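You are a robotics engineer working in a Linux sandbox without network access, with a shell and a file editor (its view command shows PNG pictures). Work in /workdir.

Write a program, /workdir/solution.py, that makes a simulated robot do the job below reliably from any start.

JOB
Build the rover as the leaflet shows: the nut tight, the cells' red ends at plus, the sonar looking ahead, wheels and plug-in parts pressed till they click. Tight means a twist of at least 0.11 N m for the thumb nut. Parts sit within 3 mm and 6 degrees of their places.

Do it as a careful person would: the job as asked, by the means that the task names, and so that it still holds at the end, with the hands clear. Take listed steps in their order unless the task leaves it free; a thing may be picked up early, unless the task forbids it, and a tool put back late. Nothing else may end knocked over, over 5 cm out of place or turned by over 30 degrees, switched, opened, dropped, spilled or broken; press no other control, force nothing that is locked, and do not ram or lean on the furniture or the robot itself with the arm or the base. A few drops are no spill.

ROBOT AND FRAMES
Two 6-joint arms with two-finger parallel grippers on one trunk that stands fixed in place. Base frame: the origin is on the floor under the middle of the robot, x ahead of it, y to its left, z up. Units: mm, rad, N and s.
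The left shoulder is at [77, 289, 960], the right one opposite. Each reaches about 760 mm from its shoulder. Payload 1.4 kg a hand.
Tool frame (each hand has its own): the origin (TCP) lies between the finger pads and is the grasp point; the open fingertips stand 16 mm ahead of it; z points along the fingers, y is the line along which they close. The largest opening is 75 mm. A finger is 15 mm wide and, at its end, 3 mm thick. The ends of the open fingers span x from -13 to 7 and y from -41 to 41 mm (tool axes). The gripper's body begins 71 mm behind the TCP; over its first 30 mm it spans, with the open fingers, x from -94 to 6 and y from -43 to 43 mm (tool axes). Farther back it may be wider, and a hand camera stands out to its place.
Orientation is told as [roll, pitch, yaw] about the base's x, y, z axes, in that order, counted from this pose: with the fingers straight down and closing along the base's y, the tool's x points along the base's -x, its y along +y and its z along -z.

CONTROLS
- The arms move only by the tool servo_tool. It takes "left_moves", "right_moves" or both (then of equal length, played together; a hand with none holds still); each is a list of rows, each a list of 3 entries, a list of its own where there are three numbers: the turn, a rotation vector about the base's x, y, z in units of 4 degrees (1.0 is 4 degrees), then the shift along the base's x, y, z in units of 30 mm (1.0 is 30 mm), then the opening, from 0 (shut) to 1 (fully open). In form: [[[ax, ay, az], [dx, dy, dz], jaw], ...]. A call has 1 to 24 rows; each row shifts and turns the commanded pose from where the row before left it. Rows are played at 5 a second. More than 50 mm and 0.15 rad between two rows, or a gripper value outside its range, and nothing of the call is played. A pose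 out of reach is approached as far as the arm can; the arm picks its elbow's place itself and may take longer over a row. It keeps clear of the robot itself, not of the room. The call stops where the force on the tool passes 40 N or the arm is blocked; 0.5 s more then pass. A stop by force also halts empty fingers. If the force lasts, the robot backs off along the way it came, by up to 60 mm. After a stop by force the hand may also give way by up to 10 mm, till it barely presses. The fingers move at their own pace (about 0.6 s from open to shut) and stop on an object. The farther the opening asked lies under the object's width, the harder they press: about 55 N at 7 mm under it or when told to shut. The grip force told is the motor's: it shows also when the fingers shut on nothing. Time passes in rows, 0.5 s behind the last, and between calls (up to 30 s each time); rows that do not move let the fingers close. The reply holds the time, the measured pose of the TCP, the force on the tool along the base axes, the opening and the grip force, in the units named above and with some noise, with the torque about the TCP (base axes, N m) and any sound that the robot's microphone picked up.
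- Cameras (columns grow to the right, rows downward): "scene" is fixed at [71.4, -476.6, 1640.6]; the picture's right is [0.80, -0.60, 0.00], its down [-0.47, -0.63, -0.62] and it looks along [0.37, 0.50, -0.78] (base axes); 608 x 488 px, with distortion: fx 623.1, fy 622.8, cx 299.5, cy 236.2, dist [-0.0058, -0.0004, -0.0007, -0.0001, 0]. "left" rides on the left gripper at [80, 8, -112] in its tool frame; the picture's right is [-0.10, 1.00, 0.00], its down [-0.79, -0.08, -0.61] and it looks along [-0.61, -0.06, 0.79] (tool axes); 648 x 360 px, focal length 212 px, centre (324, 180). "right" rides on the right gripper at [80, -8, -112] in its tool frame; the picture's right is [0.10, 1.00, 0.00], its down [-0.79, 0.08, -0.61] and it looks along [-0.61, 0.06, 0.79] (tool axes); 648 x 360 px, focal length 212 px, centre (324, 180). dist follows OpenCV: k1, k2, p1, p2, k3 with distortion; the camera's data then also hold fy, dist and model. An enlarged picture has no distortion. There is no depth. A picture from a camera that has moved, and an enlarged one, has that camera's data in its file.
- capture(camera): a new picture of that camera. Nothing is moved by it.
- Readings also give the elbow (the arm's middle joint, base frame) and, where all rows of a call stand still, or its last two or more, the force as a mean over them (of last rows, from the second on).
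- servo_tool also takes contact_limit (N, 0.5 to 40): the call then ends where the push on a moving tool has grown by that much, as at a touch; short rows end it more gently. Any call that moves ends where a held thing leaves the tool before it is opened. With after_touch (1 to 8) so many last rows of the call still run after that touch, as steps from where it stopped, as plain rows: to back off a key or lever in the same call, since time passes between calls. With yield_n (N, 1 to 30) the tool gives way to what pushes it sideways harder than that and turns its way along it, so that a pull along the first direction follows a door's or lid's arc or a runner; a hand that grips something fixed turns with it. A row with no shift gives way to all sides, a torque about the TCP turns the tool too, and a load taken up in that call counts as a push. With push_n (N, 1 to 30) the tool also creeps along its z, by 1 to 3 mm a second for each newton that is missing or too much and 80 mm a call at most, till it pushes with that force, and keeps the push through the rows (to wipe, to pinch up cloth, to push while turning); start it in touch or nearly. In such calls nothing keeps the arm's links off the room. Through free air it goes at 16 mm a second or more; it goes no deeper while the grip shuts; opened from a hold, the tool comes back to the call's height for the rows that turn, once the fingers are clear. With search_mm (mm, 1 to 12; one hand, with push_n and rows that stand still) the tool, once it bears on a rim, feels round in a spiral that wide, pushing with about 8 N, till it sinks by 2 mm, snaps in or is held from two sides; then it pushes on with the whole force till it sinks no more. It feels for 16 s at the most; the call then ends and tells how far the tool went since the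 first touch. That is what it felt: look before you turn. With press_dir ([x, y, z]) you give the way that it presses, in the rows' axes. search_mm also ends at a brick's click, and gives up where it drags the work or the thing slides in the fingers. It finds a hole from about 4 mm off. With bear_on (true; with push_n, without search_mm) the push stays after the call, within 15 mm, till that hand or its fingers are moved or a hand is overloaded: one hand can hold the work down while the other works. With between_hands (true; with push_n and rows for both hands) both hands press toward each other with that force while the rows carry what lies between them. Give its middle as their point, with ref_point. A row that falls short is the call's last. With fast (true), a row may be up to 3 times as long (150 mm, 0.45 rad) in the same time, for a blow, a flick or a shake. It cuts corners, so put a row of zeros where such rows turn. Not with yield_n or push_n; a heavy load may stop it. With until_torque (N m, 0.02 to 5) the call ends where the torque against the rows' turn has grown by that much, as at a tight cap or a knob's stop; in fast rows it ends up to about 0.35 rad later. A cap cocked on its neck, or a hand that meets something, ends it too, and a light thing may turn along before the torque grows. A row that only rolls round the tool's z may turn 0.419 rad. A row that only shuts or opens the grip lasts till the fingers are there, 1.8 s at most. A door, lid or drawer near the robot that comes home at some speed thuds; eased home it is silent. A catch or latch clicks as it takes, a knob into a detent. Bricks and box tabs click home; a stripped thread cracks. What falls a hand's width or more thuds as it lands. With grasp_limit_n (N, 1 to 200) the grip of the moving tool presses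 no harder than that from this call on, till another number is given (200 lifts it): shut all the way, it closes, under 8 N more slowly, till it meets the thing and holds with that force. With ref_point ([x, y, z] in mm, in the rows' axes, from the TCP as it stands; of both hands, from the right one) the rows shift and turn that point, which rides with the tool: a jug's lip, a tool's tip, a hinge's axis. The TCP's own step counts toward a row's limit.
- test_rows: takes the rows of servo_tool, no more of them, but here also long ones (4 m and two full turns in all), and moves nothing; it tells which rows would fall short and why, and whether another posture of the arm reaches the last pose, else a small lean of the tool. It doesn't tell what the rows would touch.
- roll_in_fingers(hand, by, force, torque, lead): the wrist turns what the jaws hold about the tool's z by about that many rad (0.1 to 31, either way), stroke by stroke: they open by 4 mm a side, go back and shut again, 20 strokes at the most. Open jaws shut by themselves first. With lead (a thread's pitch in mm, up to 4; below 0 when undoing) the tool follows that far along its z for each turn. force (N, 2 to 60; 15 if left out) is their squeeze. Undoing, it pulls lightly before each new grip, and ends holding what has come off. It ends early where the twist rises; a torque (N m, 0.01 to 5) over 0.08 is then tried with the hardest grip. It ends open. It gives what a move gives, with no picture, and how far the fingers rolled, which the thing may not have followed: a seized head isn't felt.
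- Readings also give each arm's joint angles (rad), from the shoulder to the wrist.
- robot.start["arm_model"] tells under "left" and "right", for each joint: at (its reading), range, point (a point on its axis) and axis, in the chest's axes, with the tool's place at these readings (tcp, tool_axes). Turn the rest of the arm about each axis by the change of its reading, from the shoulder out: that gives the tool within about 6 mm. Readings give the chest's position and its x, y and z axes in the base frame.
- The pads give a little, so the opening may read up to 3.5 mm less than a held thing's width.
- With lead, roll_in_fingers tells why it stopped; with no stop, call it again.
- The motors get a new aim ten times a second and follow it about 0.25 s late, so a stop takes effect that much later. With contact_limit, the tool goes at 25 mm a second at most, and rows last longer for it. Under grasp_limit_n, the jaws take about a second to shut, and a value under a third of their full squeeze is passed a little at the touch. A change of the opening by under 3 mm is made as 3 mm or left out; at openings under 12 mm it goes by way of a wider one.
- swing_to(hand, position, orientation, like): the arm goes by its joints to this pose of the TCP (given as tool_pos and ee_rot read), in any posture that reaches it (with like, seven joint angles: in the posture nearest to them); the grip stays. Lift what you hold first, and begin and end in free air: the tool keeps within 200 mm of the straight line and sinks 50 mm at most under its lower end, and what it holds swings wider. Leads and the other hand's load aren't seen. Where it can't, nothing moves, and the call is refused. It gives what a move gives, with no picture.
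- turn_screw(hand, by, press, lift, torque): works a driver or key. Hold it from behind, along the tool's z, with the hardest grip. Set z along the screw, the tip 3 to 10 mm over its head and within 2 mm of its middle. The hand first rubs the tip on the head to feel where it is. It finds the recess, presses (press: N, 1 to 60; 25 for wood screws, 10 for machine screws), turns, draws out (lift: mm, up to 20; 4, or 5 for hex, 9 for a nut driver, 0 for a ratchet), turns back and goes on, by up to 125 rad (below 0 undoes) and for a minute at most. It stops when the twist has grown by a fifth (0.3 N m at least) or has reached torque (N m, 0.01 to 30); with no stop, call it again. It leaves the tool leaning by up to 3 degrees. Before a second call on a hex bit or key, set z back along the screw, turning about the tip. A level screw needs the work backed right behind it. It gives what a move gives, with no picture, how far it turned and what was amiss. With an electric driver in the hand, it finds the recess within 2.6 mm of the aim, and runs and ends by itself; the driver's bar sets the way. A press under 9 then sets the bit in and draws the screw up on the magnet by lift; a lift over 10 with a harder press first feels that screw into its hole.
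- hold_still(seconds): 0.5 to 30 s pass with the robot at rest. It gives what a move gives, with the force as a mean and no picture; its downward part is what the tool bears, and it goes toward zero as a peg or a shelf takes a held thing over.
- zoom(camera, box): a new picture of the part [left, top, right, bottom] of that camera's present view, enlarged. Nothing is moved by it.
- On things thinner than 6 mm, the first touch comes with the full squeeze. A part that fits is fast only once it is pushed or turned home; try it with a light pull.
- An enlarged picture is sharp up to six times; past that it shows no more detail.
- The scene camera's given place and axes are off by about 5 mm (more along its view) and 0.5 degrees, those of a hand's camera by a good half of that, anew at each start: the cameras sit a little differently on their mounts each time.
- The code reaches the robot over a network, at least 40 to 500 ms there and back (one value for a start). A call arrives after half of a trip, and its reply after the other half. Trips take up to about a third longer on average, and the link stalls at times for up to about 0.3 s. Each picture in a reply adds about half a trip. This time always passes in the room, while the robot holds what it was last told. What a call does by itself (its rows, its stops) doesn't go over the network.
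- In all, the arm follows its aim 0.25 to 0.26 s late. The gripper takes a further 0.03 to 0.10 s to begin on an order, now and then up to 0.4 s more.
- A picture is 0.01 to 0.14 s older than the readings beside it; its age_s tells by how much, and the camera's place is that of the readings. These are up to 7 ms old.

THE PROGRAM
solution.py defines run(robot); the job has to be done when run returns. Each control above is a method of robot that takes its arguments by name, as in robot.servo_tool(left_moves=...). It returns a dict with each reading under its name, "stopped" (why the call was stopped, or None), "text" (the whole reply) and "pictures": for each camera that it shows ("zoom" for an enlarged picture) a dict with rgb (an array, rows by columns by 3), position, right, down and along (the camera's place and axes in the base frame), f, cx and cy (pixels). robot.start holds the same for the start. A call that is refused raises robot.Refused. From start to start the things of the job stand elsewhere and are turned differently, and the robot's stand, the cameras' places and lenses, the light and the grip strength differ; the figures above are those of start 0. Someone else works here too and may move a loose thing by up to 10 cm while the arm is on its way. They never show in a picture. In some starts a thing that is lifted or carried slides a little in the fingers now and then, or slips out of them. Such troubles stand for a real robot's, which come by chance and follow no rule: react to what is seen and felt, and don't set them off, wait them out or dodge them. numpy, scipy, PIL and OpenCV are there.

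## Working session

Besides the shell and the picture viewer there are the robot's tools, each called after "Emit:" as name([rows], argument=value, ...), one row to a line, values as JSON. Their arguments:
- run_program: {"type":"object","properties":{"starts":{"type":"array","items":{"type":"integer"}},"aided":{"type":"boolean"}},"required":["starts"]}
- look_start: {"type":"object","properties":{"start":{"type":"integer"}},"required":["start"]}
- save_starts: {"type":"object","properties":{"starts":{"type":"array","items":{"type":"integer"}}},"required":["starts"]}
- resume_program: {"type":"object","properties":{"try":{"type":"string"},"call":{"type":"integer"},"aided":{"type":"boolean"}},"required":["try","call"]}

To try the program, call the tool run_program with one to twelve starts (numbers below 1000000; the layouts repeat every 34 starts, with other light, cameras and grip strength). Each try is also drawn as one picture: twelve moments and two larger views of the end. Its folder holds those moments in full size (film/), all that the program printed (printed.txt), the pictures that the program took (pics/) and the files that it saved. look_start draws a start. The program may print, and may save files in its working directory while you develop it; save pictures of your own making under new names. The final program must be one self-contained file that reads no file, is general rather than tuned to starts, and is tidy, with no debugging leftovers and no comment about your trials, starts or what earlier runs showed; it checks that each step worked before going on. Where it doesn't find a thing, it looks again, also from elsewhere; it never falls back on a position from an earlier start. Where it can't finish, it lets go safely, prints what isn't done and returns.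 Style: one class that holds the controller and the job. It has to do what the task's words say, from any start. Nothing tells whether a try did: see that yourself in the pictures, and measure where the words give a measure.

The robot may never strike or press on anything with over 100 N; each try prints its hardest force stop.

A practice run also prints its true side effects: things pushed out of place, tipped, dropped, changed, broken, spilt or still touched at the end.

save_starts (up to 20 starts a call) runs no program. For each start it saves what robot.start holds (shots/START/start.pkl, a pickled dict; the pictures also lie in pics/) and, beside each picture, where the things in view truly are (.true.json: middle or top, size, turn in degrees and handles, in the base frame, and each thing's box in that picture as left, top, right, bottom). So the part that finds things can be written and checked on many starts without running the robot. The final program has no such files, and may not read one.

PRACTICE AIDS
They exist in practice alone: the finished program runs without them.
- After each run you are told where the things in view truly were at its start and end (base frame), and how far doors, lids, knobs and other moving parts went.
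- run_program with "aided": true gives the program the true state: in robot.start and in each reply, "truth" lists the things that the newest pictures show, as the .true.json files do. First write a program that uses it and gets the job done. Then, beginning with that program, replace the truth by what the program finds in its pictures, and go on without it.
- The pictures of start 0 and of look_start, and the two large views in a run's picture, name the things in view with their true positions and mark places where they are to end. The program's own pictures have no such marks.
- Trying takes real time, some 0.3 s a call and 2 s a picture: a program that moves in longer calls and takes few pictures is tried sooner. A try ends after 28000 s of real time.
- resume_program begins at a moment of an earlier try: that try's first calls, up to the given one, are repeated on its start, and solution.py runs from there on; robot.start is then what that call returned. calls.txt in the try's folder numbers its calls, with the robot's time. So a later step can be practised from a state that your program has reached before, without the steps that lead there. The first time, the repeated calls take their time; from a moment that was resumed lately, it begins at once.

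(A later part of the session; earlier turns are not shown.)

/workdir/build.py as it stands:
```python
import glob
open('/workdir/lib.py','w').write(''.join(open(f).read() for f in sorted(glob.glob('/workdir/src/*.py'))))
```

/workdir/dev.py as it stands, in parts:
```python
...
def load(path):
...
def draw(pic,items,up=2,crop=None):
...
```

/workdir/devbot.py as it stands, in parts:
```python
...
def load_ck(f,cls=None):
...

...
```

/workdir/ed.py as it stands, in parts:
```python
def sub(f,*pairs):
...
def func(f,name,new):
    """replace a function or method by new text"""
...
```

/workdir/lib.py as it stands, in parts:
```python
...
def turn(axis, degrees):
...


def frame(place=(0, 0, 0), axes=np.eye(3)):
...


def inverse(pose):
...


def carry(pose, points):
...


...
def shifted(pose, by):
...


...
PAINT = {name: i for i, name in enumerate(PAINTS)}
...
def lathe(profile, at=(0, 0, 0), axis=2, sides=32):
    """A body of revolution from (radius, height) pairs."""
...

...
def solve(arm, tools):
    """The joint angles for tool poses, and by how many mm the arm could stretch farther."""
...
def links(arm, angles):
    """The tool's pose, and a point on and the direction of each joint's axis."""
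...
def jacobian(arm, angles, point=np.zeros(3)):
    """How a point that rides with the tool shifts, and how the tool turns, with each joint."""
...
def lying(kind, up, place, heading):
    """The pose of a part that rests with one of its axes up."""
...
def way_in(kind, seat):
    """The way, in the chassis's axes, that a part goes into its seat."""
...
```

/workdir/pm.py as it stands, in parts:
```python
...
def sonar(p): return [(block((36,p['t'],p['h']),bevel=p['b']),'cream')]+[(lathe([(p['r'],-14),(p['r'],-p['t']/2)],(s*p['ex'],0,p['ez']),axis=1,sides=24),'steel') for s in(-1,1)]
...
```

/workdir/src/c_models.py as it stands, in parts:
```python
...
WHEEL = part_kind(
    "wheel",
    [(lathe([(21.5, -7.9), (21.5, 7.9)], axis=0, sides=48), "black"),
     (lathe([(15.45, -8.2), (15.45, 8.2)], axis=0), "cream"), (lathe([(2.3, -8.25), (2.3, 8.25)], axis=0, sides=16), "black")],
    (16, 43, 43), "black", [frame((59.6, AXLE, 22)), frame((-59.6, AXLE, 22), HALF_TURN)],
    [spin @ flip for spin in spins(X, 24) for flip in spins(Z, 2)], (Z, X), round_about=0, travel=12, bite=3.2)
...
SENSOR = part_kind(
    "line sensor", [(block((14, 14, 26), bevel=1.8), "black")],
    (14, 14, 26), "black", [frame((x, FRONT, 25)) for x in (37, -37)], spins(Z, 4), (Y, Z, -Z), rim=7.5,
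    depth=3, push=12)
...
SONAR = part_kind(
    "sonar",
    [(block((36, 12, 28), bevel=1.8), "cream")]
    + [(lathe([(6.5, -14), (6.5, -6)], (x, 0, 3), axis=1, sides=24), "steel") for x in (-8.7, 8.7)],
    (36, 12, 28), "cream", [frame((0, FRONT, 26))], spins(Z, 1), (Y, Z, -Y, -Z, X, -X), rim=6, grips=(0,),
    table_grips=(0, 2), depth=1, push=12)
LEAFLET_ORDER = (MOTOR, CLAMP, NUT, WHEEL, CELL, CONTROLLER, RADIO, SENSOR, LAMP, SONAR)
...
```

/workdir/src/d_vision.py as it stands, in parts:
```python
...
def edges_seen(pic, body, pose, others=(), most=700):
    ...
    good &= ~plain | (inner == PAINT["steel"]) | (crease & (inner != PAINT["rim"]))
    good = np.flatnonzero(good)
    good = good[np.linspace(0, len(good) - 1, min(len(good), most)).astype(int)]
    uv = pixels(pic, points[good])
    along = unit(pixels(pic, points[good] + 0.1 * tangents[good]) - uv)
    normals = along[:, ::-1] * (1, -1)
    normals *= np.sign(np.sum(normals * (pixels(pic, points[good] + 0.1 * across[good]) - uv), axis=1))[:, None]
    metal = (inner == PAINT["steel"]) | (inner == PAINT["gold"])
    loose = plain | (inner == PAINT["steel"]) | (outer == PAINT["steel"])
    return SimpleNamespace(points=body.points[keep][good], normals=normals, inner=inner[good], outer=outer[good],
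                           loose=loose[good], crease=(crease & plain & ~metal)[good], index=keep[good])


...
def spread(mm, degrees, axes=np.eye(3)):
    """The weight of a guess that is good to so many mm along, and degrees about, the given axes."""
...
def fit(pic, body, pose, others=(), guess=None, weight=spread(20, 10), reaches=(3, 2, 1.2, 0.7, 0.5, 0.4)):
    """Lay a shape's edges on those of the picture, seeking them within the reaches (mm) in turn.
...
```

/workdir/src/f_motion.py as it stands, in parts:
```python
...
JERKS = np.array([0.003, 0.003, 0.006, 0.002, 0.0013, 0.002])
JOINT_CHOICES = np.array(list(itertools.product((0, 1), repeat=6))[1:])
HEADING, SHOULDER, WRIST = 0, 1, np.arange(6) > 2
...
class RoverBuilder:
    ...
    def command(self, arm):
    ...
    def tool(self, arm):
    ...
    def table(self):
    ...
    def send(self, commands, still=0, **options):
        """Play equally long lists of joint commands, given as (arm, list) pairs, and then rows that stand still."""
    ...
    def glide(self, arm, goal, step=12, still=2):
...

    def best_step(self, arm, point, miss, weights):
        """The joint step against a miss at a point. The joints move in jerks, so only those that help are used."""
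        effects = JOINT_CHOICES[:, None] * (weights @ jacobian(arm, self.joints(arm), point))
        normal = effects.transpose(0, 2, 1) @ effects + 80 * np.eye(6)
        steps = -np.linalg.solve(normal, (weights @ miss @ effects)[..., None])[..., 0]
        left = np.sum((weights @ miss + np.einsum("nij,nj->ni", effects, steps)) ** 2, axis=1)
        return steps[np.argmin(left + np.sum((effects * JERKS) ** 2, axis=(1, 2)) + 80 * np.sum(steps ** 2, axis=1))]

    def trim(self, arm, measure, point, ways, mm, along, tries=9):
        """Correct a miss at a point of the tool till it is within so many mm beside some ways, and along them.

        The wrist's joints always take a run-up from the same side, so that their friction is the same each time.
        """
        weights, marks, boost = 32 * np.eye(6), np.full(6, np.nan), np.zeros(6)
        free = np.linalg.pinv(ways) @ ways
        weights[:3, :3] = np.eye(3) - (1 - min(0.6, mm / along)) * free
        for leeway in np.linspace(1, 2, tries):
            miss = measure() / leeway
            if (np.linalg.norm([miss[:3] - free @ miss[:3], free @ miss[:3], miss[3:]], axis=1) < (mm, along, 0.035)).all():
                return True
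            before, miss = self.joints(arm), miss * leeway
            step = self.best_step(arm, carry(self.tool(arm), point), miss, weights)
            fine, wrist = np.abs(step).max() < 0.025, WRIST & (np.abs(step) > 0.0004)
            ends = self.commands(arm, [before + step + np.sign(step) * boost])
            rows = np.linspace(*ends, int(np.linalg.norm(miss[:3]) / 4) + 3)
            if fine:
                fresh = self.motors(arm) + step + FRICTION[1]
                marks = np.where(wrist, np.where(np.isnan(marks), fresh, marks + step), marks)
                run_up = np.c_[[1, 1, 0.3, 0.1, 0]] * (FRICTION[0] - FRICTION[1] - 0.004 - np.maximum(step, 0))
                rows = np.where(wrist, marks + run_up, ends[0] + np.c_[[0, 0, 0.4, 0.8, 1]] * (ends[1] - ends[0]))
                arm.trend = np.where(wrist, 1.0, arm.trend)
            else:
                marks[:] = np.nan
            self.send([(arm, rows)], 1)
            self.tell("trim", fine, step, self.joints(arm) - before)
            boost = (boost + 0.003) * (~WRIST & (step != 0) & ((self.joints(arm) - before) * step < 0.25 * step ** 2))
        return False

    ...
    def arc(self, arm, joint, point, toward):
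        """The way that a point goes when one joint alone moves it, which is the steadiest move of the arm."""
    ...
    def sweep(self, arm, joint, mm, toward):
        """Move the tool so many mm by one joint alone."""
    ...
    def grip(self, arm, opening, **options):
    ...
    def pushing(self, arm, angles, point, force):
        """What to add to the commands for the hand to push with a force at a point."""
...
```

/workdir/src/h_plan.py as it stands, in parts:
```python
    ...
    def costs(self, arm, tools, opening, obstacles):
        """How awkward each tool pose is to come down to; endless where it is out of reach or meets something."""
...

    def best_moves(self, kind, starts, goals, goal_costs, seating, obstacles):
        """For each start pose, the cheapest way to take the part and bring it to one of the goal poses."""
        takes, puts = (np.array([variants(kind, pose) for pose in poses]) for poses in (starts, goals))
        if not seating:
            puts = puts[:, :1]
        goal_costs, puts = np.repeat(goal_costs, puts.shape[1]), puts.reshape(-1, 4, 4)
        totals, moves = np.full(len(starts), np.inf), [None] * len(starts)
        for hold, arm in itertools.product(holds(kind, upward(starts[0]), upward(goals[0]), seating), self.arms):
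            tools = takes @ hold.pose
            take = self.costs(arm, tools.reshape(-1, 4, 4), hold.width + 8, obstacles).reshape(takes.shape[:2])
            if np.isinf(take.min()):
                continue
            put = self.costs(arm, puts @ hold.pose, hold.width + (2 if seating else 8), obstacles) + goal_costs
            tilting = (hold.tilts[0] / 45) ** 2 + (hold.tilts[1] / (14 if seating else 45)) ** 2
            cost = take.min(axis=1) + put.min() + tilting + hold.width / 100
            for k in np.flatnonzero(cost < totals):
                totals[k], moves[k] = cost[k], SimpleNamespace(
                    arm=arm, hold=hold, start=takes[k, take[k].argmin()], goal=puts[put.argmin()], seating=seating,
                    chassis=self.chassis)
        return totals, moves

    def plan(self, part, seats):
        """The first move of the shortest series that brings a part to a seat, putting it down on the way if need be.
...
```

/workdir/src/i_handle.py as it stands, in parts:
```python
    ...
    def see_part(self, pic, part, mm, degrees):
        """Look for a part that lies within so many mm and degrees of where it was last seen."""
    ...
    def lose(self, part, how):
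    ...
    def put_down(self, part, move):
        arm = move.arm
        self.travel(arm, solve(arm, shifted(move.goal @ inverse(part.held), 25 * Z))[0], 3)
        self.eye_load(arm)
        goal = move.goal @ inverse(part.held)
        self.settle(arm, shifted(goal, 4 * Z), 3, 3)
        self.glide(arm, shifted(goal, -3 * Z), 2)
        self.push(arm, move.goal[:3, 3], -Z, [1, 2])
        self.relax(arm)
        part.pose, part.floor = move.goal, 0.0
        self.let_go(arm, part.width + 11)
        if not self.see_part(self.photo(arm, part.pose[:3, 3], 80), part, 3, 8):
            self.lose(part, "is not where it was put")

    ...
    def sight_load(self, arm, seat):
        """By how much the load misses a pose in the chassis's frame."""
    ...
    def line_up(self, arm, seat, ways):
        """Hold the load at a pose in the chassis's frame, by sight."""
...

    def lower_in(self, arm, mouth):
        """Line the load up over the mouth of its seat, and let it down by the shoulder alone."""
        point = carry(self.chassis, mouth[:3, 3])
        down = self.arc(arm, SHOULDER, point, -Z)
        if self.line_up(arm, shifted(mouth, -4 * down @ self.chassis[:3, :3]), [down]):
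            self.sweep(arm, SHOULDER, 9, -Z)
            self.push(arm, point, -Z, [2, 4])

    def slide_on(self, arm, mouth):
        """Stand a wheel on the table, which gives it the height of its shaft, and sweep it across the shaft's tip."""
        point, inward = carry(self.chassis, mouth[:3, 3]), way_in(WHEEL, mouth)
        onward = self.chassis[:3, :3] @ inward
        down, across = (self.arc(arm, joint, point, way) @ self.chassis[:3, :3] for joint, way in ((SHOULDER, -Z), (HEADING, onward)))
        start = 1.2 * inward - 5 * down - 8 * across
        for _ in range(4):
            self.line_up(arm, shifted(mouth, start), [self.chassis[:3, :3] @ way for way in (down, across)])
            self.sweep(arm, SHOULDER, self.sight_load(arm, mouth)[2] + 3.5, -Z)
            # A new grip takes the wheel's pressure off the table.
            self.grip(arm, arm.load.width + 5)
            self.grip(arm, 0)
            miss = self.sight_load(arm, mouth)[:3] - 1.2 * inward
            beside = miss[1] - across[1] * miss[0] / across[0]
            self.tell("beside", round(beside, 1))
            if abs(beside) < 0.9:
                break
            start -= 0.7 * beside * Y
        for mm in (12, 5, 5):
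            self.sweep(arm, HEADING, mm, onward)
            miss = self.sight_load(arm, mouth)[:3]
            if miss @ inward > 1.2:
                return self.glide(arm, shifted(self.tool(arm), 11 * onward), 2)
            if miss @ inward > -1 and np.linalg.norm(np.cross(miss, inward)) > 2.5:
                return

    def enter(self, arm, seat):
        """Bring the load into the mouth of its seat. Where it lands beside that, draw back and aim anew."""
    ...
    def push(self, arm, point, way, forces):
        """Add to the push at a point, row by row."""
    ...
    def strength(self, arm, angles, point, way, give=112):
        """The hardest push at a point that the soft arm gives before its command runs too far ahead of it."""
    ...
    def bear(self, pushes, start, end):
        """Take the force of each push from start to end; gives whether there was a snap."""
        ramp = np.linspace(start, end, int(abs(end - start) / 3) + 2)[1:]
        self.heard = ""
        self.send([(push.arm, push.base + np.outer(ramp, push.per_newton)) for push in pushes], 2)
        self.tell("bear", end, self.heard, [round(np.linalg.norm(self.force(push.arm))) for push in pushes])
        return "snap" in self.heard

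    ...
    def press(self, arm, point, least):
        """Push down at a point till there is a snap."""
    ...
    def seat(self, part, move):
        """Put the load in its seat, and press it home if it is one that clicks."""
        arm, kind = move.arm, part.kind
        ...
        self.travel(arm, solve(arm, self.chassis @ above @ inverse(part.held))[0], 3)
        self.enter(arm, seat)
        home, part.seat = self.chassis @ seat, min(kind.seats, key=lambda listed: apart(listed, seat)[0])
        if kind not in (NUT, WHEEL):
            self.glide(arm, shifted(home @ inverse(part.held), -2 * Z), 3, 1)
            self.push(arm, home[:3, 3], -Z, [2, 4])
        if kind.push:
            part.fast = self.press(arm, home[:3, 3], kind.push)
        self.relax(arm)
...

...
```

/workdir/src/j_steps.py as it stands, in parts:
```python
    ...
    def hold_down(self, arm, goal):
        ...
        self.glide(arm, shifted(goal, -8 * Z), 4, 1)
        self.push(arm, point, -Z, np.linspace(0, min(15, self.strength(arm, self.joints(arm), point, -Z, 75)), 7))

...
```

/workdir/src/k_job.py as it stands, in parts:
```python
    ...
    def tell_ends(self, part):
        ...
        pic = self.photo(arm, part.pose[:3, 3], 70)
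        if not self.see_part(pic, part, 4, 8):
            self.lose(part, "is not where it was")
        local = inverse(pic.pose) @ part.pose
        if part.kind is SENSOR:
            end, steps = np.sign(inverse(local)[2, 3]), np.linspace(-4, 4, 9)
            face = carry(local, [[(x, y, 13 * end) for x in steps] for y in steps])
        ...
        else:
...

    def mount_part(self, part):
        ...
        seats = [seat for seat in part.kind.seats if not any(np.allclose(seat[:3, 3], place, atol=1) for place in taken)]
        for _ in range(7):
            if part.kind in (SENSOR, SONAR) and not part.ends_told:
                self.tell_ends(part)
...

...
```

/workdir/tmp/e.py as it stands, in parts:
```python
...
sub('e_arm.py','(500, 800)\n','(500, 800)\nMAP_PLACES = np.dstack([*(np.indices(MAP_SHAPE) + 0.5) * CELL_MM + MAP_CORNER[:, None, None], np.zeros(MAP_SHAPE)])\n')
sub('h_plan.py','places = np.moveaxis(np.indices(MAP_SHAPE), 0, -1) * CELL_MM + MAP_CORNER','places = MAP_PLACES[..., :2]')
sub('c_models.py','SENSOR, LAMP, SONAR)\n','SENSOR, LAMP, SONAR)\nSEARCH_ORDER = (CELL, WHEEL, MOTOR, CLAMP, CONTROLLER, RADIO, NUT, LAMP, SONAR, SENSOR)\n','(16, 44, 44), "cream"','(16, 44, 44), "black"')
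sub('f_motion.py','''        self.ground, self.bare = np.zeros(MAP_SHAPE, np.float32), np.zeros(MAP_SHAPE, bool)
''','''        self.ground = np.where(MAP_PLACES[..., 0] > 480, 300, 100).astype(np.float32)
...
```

View /workdir/tmp/m.png

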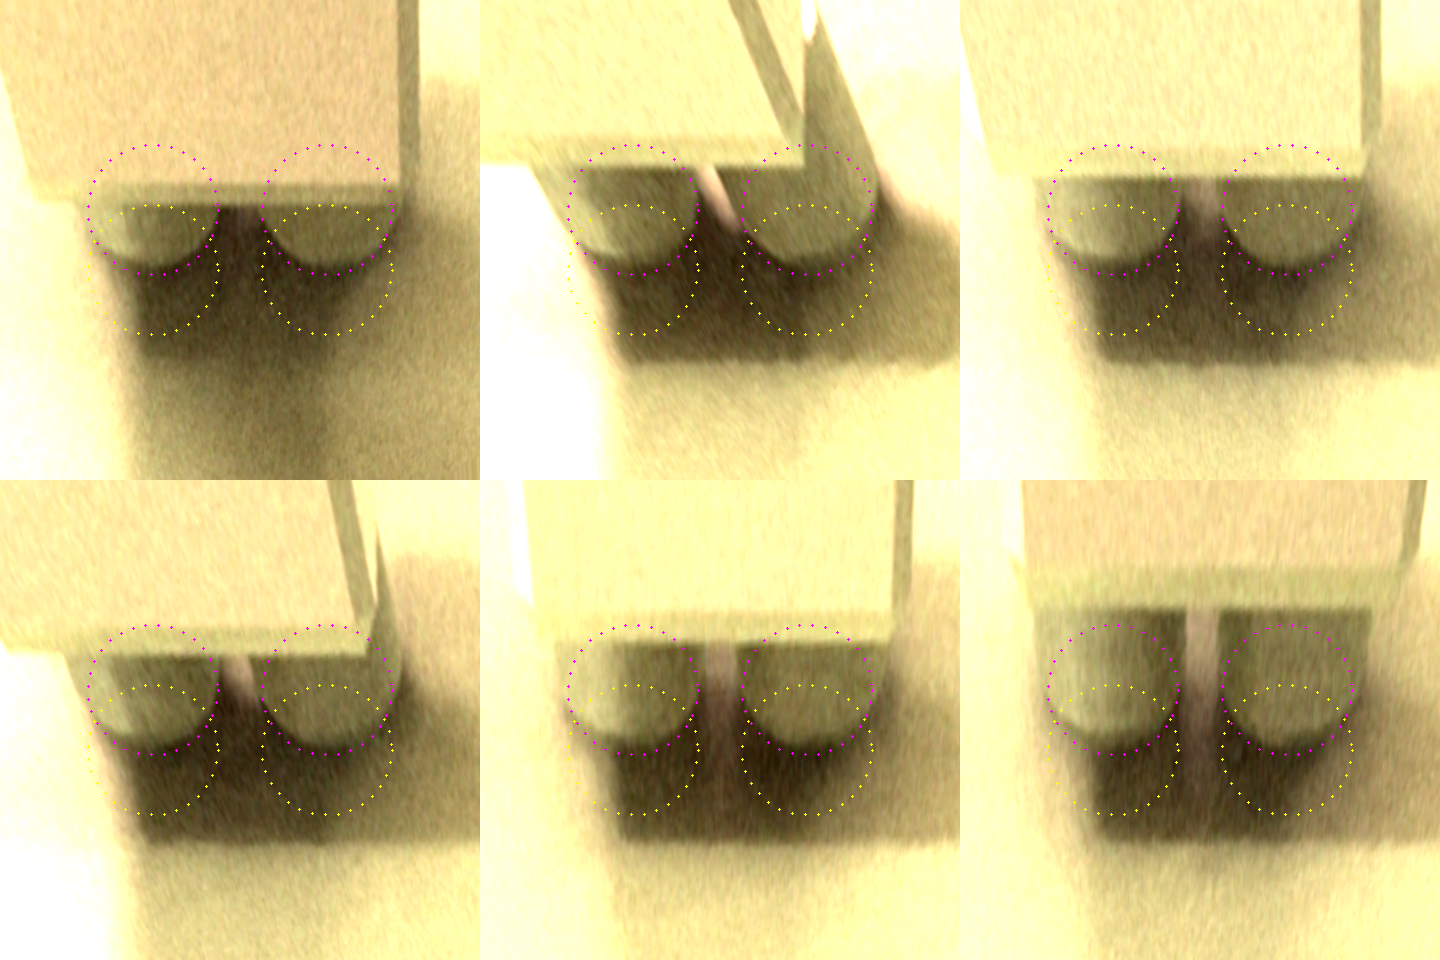

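```bash
cd /workdir; python3 - <<'EOF'
from ed import *
sub('c_models.py','[(lathe([(6.5, -14), (6.5, -6)], (x, 0, 3), axis=1, sides=24), "steel") for x in (-8.7, 8.7)]','[(lathe([(6.3, -14), (6.9, -13.2), (6.9, -6)], (x, 0, 4), axis=1, sides=24), "steel") for x in (-8.8, 8.8)]')
sub('d_vision.py','''    loose = plain | (inner == PAINT["steel"]) | (outer == PAINT["steel"])
''','''    loose = plain | (inner == PAINT["steel"]) | (outer == PAINT["steel"]) | ((inner == PAINT["cream"]) & (outer == PAINT["table"]))
''', ', index=keep[good])', ')')
EOF
python3 build.py; cat > t27.py <<'EOF'
from devbot import *
import dev
V=pickle.load(open('tmp/sonar.pkl','rb')); outs=[]
for d,l in V:
    pic=SimpleNamespace(**d); R=[fit(pic,SONAR.shape,p,[],None,spread(0.5,1),(1.0,0.7)) for p in (l,l@frame(axes=turn(Y,180)))]
    R2=[fit(pic,SONAR.shape,p,[],None,spread(3,3)) for p in (l,l@frame(axes=turn(Y,180)))]
    print([(round(r.score,2),round(r.metal,1)) for r in R+R2]); outs.append(dev.draw(pic,[(SONAR.shape,R2[0].pose)],1))
cv2.imwrite('tmp/m.png',np.vstack([np.hstack(outs[k:k+2]) for k in (0,2,4)]))
EOF
python3 t27.py; grep -h -A12 sonar shots/0/pics/000_scene.true.json | head -20 | tr -d '\n ' | cut -c1-300
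```

```text
[(np.float64(0.51), np.float64(6.2)), (np.float64(0.38), np.float64(-51.5)), (np.float64(0.51), np.float64(2.3)), (np.float64(0.39), np.float64(-50.1))]
[(np.float64(0.56), np.float64(-7.7)), (np.float64(0.44), np.float64(-56.7)), (np.float64(0.56), np.float64(-9.9)), (np.float64(0.44), np.float64(-55.9))]
[(np.float64(0.55), np.float64(3.1)), (np.float64(0.39), np.float64(-54.7)), (np.float64(0.55), np.float64(1.8)), (np.float64(0.39), np.float64(-53.6))]
[(np.float64(0.53), np.float64(1.5)), (np.float64(0.39), np.float64(-52.8)), (np.float64(0.52), np.float64(-2.8)), (np.float64(0.4), np.float64(-51.7))]
[(np.float64(0.55), np.float64(-6.0)), (np.float64(0.43), np.float64(-54.1)), (np.float64(0.55), np.float64(-7.9)), (np.float64(0.43), np.float64(-53.9))]
[(np.float64(0.57), np.float64(-10.9)), (np.float64(0.46), np.float64(-52.4)), (np.float64(0.57), np.float64(-12.9)), (np.float64(0.47), np.float64(-51.4))]
{"time_s":0.0,"things":[{"name":"roverchassis","centre":[507.0,52.0,766.0],"size":[100.0,245.0,52.0],"yaw":-86.0,"tilt":0,"foot_top_z":[740.0,792.0],"box":[247,202,383,306]},{"name":"gearmotor","centre":[324.0,139.0,750.0],"size":[20.0,20.0,56.0],"yaw":-94.0,"tilt":90,"foot_top_z":[740.0,760.0],"box
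```

View /workdir/tmp/m.png

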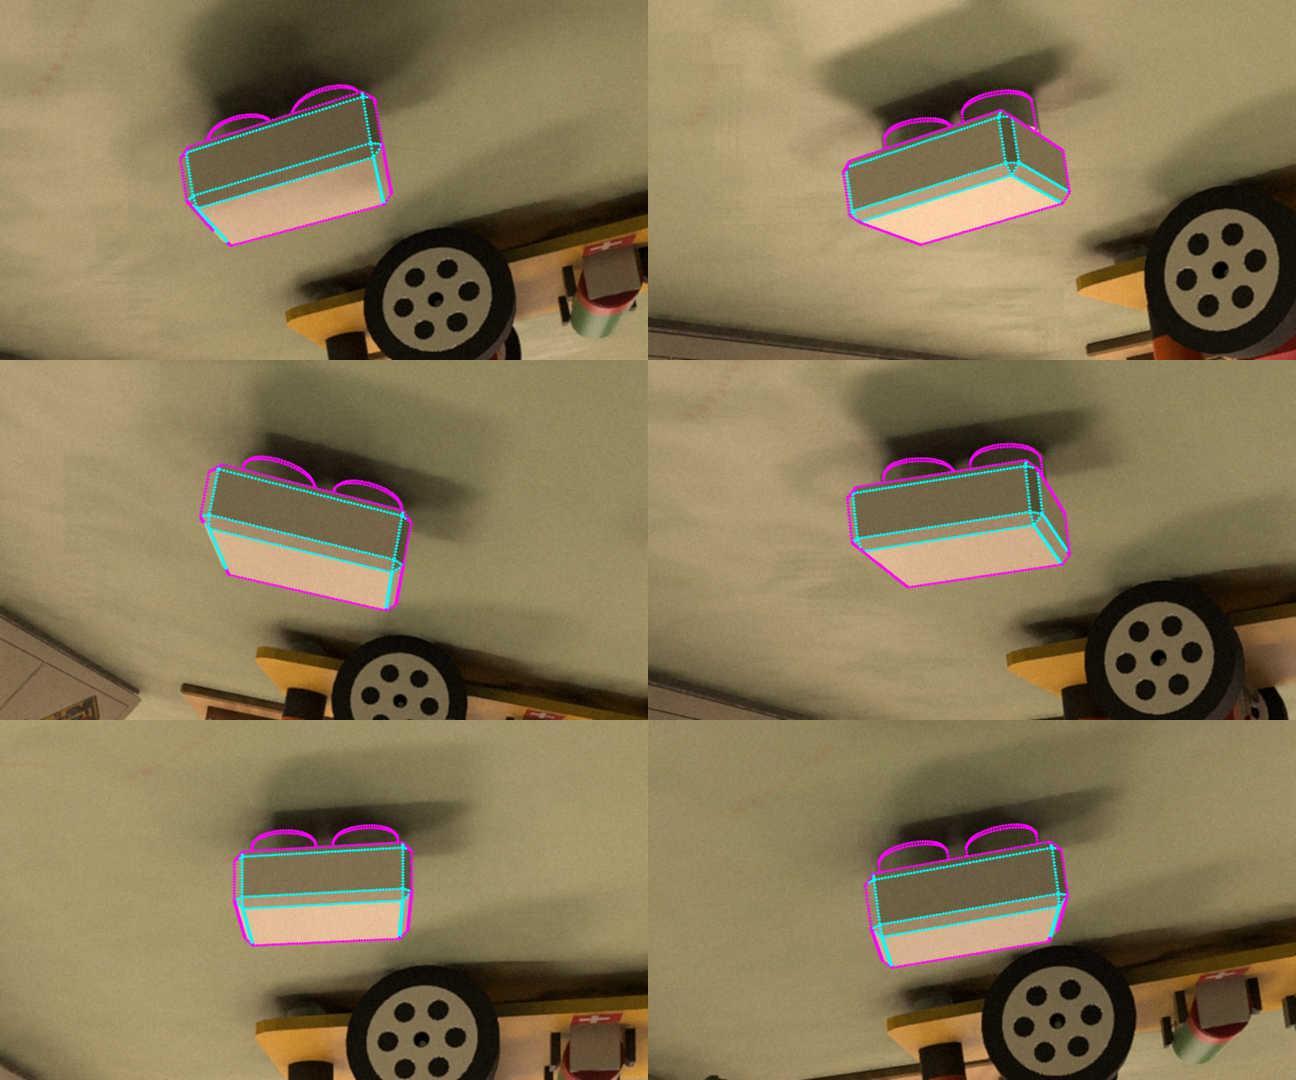

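```bash
cd /workdir; python3 - <<'EOF'
from ed import *
sub('c_models.py','[(lathe([(6.3, -14), (6.9, -13.2), (6.9, -6)], (x, 0, 4), axis=1, sides=24), "steel") for x in (-8.8, 8.8)]','[(lathe([(6.8, -14), (6.8, -6)], (x, 0, 4.4), axis=1, sides=24), "steel") for x in (-8.8, 8.8)]',
 'table_grips=(0, 2), depth=1, push=12)','table_grips=(0, 2), depth=1, push=12, likeness=0.44)')
sub('k_job.py','''        if not self.see_part(pic, part, 4, 8):
            self.lose(part, "is not where it was")
        local''','''        if not self.see_part(pic, part, 4, 8):
            part.pose = part.pose @ twin
            if not self.see_part(pic, part, 4, 8):
                self.lose(part, "is not where it was")
        local''')
func('f_motion.py','best_step','''    def best_step(self, arm, point, miss, weights, choices):
        """The joint step against a miss at a point. The joints move in jerks, so only those that help are used."""
        effects = choices[:, None] * (weights @ jacobian(arm, self.joints(arm), point))
        normal = effects.transpose(0, 2, 1) @ effects + 80 * np.eye(6)
        steps = -np.linalg.solve(normal, (weights @ miss @ effects)[..., None])[..., 0]
        left = np.sum((weights @ miss + np.einsum("nij,nj->ni", effects, steps)) ** 2, axis=1)
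        return steps[np.argmin(left + np.sum((effects * JERKS) ** 2, axis=(1, 2)) + 80 * np.sum(steps ** 2, axis=1))]
''')
sub('f_motion.py','def trim(self, arm, measure, point, ways, mm, along, tries=9):','def trim(self, arm, measure, point, ways, mm, along, tries=9, wrist_only=False):',
'weights, marks, boost = 32 * np.eye(6), np.full(6, np.nan), np.zeros(6)','''weights, marks, boost = (6 if wrist_only else 32) * np.eye(6), np.full(6, np.nan), np.zeros(6)
        choices = JOINT_CHOICES[:7] if wrist_only else JOINT_CHOICES''',
'point), miss, weights)','point), miss, weights, choices)')
func('i_handle.py','line_up','''    def line_up(self, arm, pose, ways, mm, along, **options):
        """Hold the load at a pose in the chassis's frame, by sight."""
        def measure():
            return np.kron(np.eye(2), self.chassis[:3, :3]) @ self.sight_load(arm, pose)

        return self.trim(arm, measure, arm.load.held[:3, 3], ways, mm, along, **options)

    def approach(self, arm, pose, ways, mm, along):
        self.glide(arm, shifted(self.chassis @ pose @ inverse(arm.load.held), 3 * Z), 6, 1)
        return self.line_up(arm, pose, ways, mm, along)
''')
func('i_handle.py','lower_in','''    def lower_in(self, arm, mouth):
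        """Line the load up over the mouth of its seat, let it down by the shoulder alone, and wiggle it in."""
        point = carry(self.chassis, mouth[:3, 3])
        down = self.arc(arm, SHOULDER, point, -Z)
        if self.approach(arm, shifted(mouth, -4 * down @ self.chassis[:3, :3]), [down], 0.6, 2.2):
            self.sweep(arm, SHOULDER, 9, -Z)
            circle = [2 * turn(Z, degrees)[0] - 3 * Z for degrees in range(0, 600, 60)]
            self.push(arm, point, [-1.5 * Z, -3 * Z, *circle, -4 * Z])
''')
func('i_handle.py','slide_on','''    def slide_on(self, arm, mouth):
        """Stand a wheel on the table, raise it from there to its shaft by the wrist, and sweep it on to that."""
        point, inward, axes = carry(self.chassis, mouth[:3, 3]), way_in(WHEEL, mouth), self.chassis[:3, :3]
        down, across = self.arc(arm, SHOULDER, point, -Z), self.arc(arm, HEADING, point, axes @ inward)
        start = shifted(mouth, 0.7 * inward + 0.2 * Z - 10 * across @ axes)
        self.approach(arm, shifted(start, -4 * down @ axes), [down, across], 1.2, 2.5)
        self.sweep(arm, SHOULDER, self.sight_load(arm, mouth)[2] + 4, -Z)
        # A new grip takes the wheel's pressure off the table.
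        self.grip(arm, arm.load.width + 5)
        self.grip(arm, 0)
        self.line_up(arm, start, [across], 0.3, 7, tries=6, wrist_only=True)
        miss = self.sight_load(arm, mouth)[:3]
        for _ in range(3):
            self.sweep(arm, HEADING, 5 - min(0, miss @ inward) / (across @ axes @ inward), across)
            miss = self.sight_load(arm, mouth)[:3]
            if miss @ inward > 1.2:
                return self.glide(arm, shifted(self.tool(arm), 11 * axes @ inward), 2)
            if miss @ inward > -1 and np.linalg.norm(np.cross(miss, inward)) > 1.5:
                return
''')
func('i_handle.py','push','''    def push(self, arm, point, forces):
        """Add forces to the push at a point, one for each row."""
        self.send([(arm, self.command(arm) + self.pushing(arm, self.joints(arm), point, np.array(forces)))], 1)
''')
sub('i_handle.py','self.push(arm, move.goal[:3, 3], -Z, [1, 2])','self.push(arm, move.goal[:3, 3], [-Z, -2 * Z])',
 'self.push(arm, home[:3, 3], -Z, [2, 4])','self.push(arm, home[:3, 3], [-2 * Z, -4 * Z])',
 '''        self.enter(arm, seat)
''','''        self.heard = ""
        self.enter(arm, seat)
''','part.fast = self.press(arm, home[:3, 3], kind.push)','part.fast = "snap" in self.heard or self.press(arm, home[:3, 3], kind.push)')
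sub('j_steps.py','self.push(arm, point, -Z, np.linspace(0, min(15, self.strength(arm, self.joints(arm), point, -Z, 75)), 7))','self.push(arm, point, np.linspace(0, -min(15, self.strength(arm, self.joints(arm), point, -Z, 75)) * Z, 7))',
 '''        self.sweep(arm, SHOULDER, 9, -Z)
        snapped = self.press(''','''        self.heard = ""
        self.sweep(arm, SHOULDER, 9, -Z)
        snapped = "snap" in self.heard or self.press(''')
sub('h_plan.py','''            put = self.costs(arm, puts @ hold.pose, hold.width + (2 if seating else 8), obstacles) + goal_costs
''','''            put = self.costs(arm, puts @ hold.pose, hold.width + (2 if seating else 8), obstacles) + goal_costs
            if seating and kind is WHEEL:
                put += self.lifting_costs(arm, puts, hold)
''','''    def best_moves(''','''    def lifting_costs(self, arm, poses, hold):
        """How ill the wrist can raise a part at each of the poses by swinging sideways, and how far the part is spun."""
        _, joints, axes = links(arm, solve(arm, poses @ hold.pose)[0])
        levers = np.abs(np.cross(axes[:, 4], poses[:, :3, 3] - joints[:, 4])[:, 2])
        return np.maximum(0, 40 - levers) / 4 + 10 * (1 - poses[:, 2, 2])

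    def best_moves(''')
sub('k_job.py','''        for _ in range(7):
            if part.kind in (SENSOR''','''        if part.kind is WHEEL:
            seats = [seat @ frame(axes=turn(X, degrees)) for seat in seats for degrees in (0, -15, 15)]
        for _ in range(7):
            if part.kind in (SENSOR''')
EOF
grep -n "self.push(" src/*.py | cut -c1-150; python3 build.py; python3 - <<'EOF'
from devbot import *
print(JOINT_CHOICES[:7])
b=load_ck('runs/052_start0/ck_742_1399.6.pkl'); b.reading={}
w=[p for p in b.parts if p.kind is WHEEL and p.seat is None][0]
w.pose=lying(WHEEL,Z,np.array([381,213,b.table()]),-90); w.floor=0.
for s in WHEEL.seats:
    m=b.plan(w,[s@frame(axes=turn(X,d)) for d in (0,-15,15)]); print(m.arm.side,m.seating,m.hold.tilts,m.goal[2,:3],b.lifting_costs(m.arm,m.goal[None],m.hold))
EOF
```

```text
src/i_handle.py:86:        self.push(arm, move.goal[:3, 3], [-Z, -2 * Z])
src/i_handle.py:131:            self.push(arm, point, [-1.5 * Z, -3 * Z, *circle, -4 * Z])
src/i_handle.py:216:            self.push(arm, home[:3, 3], [-2 * Z, -4 * Z])
src/j_steps.py:41:        self.push(arm, point, np.linspace(0, -min(15, self.strength(arm, self.joints(arm), point, -Z, 75)) * Z, 7))
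[[0 0 0 0 0 1]
 [0 0 0 0 1 0]
 [0 0 0 0 1 1]
 [0 0 0 1 0 0]
 [0 0 0 1 0 1]
 [0 0 0 1 1 0]
 [0 0 0 1 1 1]]
left True (np.float64(0.00011459665254114654), np.float64(0.00011459665254114654)) [0.   0.26 0.97] [0.35]Traceback (most recent call last):
  File "<stdin>", line 7, in <module>
  File "/workdir/lib.py", line 1507, in plan
    raise Setback(f"there is no way to take the {kind.name}")
lib.Setback: there is no way to take the wheel
```

```bash
cd /workdir; wc -l src/*.py; cat solution.py; ls runs | tail -8
```

```text
    68 src/a_geom.py
    78 src/b_shapes.py
   141 src/c_models.py
   170 src/d_vision.py
    52 src/d_wtints.py
   221 src/e_arm.py
   333 src/f_motion.py
   184 src/g_see.py
   150 src/g_survey.py
   111 src/h_plan.py
    93 src/h_station.py
   242 src/i_handle.py
   179 src/j_steps.py
   143 src/k_job.py
  2165 total
import sys; sys.path.insert(0,'/workdir')
from devbot import *
@guarded
def run(robot):
    b,fresh=builder(robot,Dev); b.heard=''
    b.build()
048_start0
049_start0
050_start0
051_start0
052_start0
053_start0
054_start0
055_start0
```

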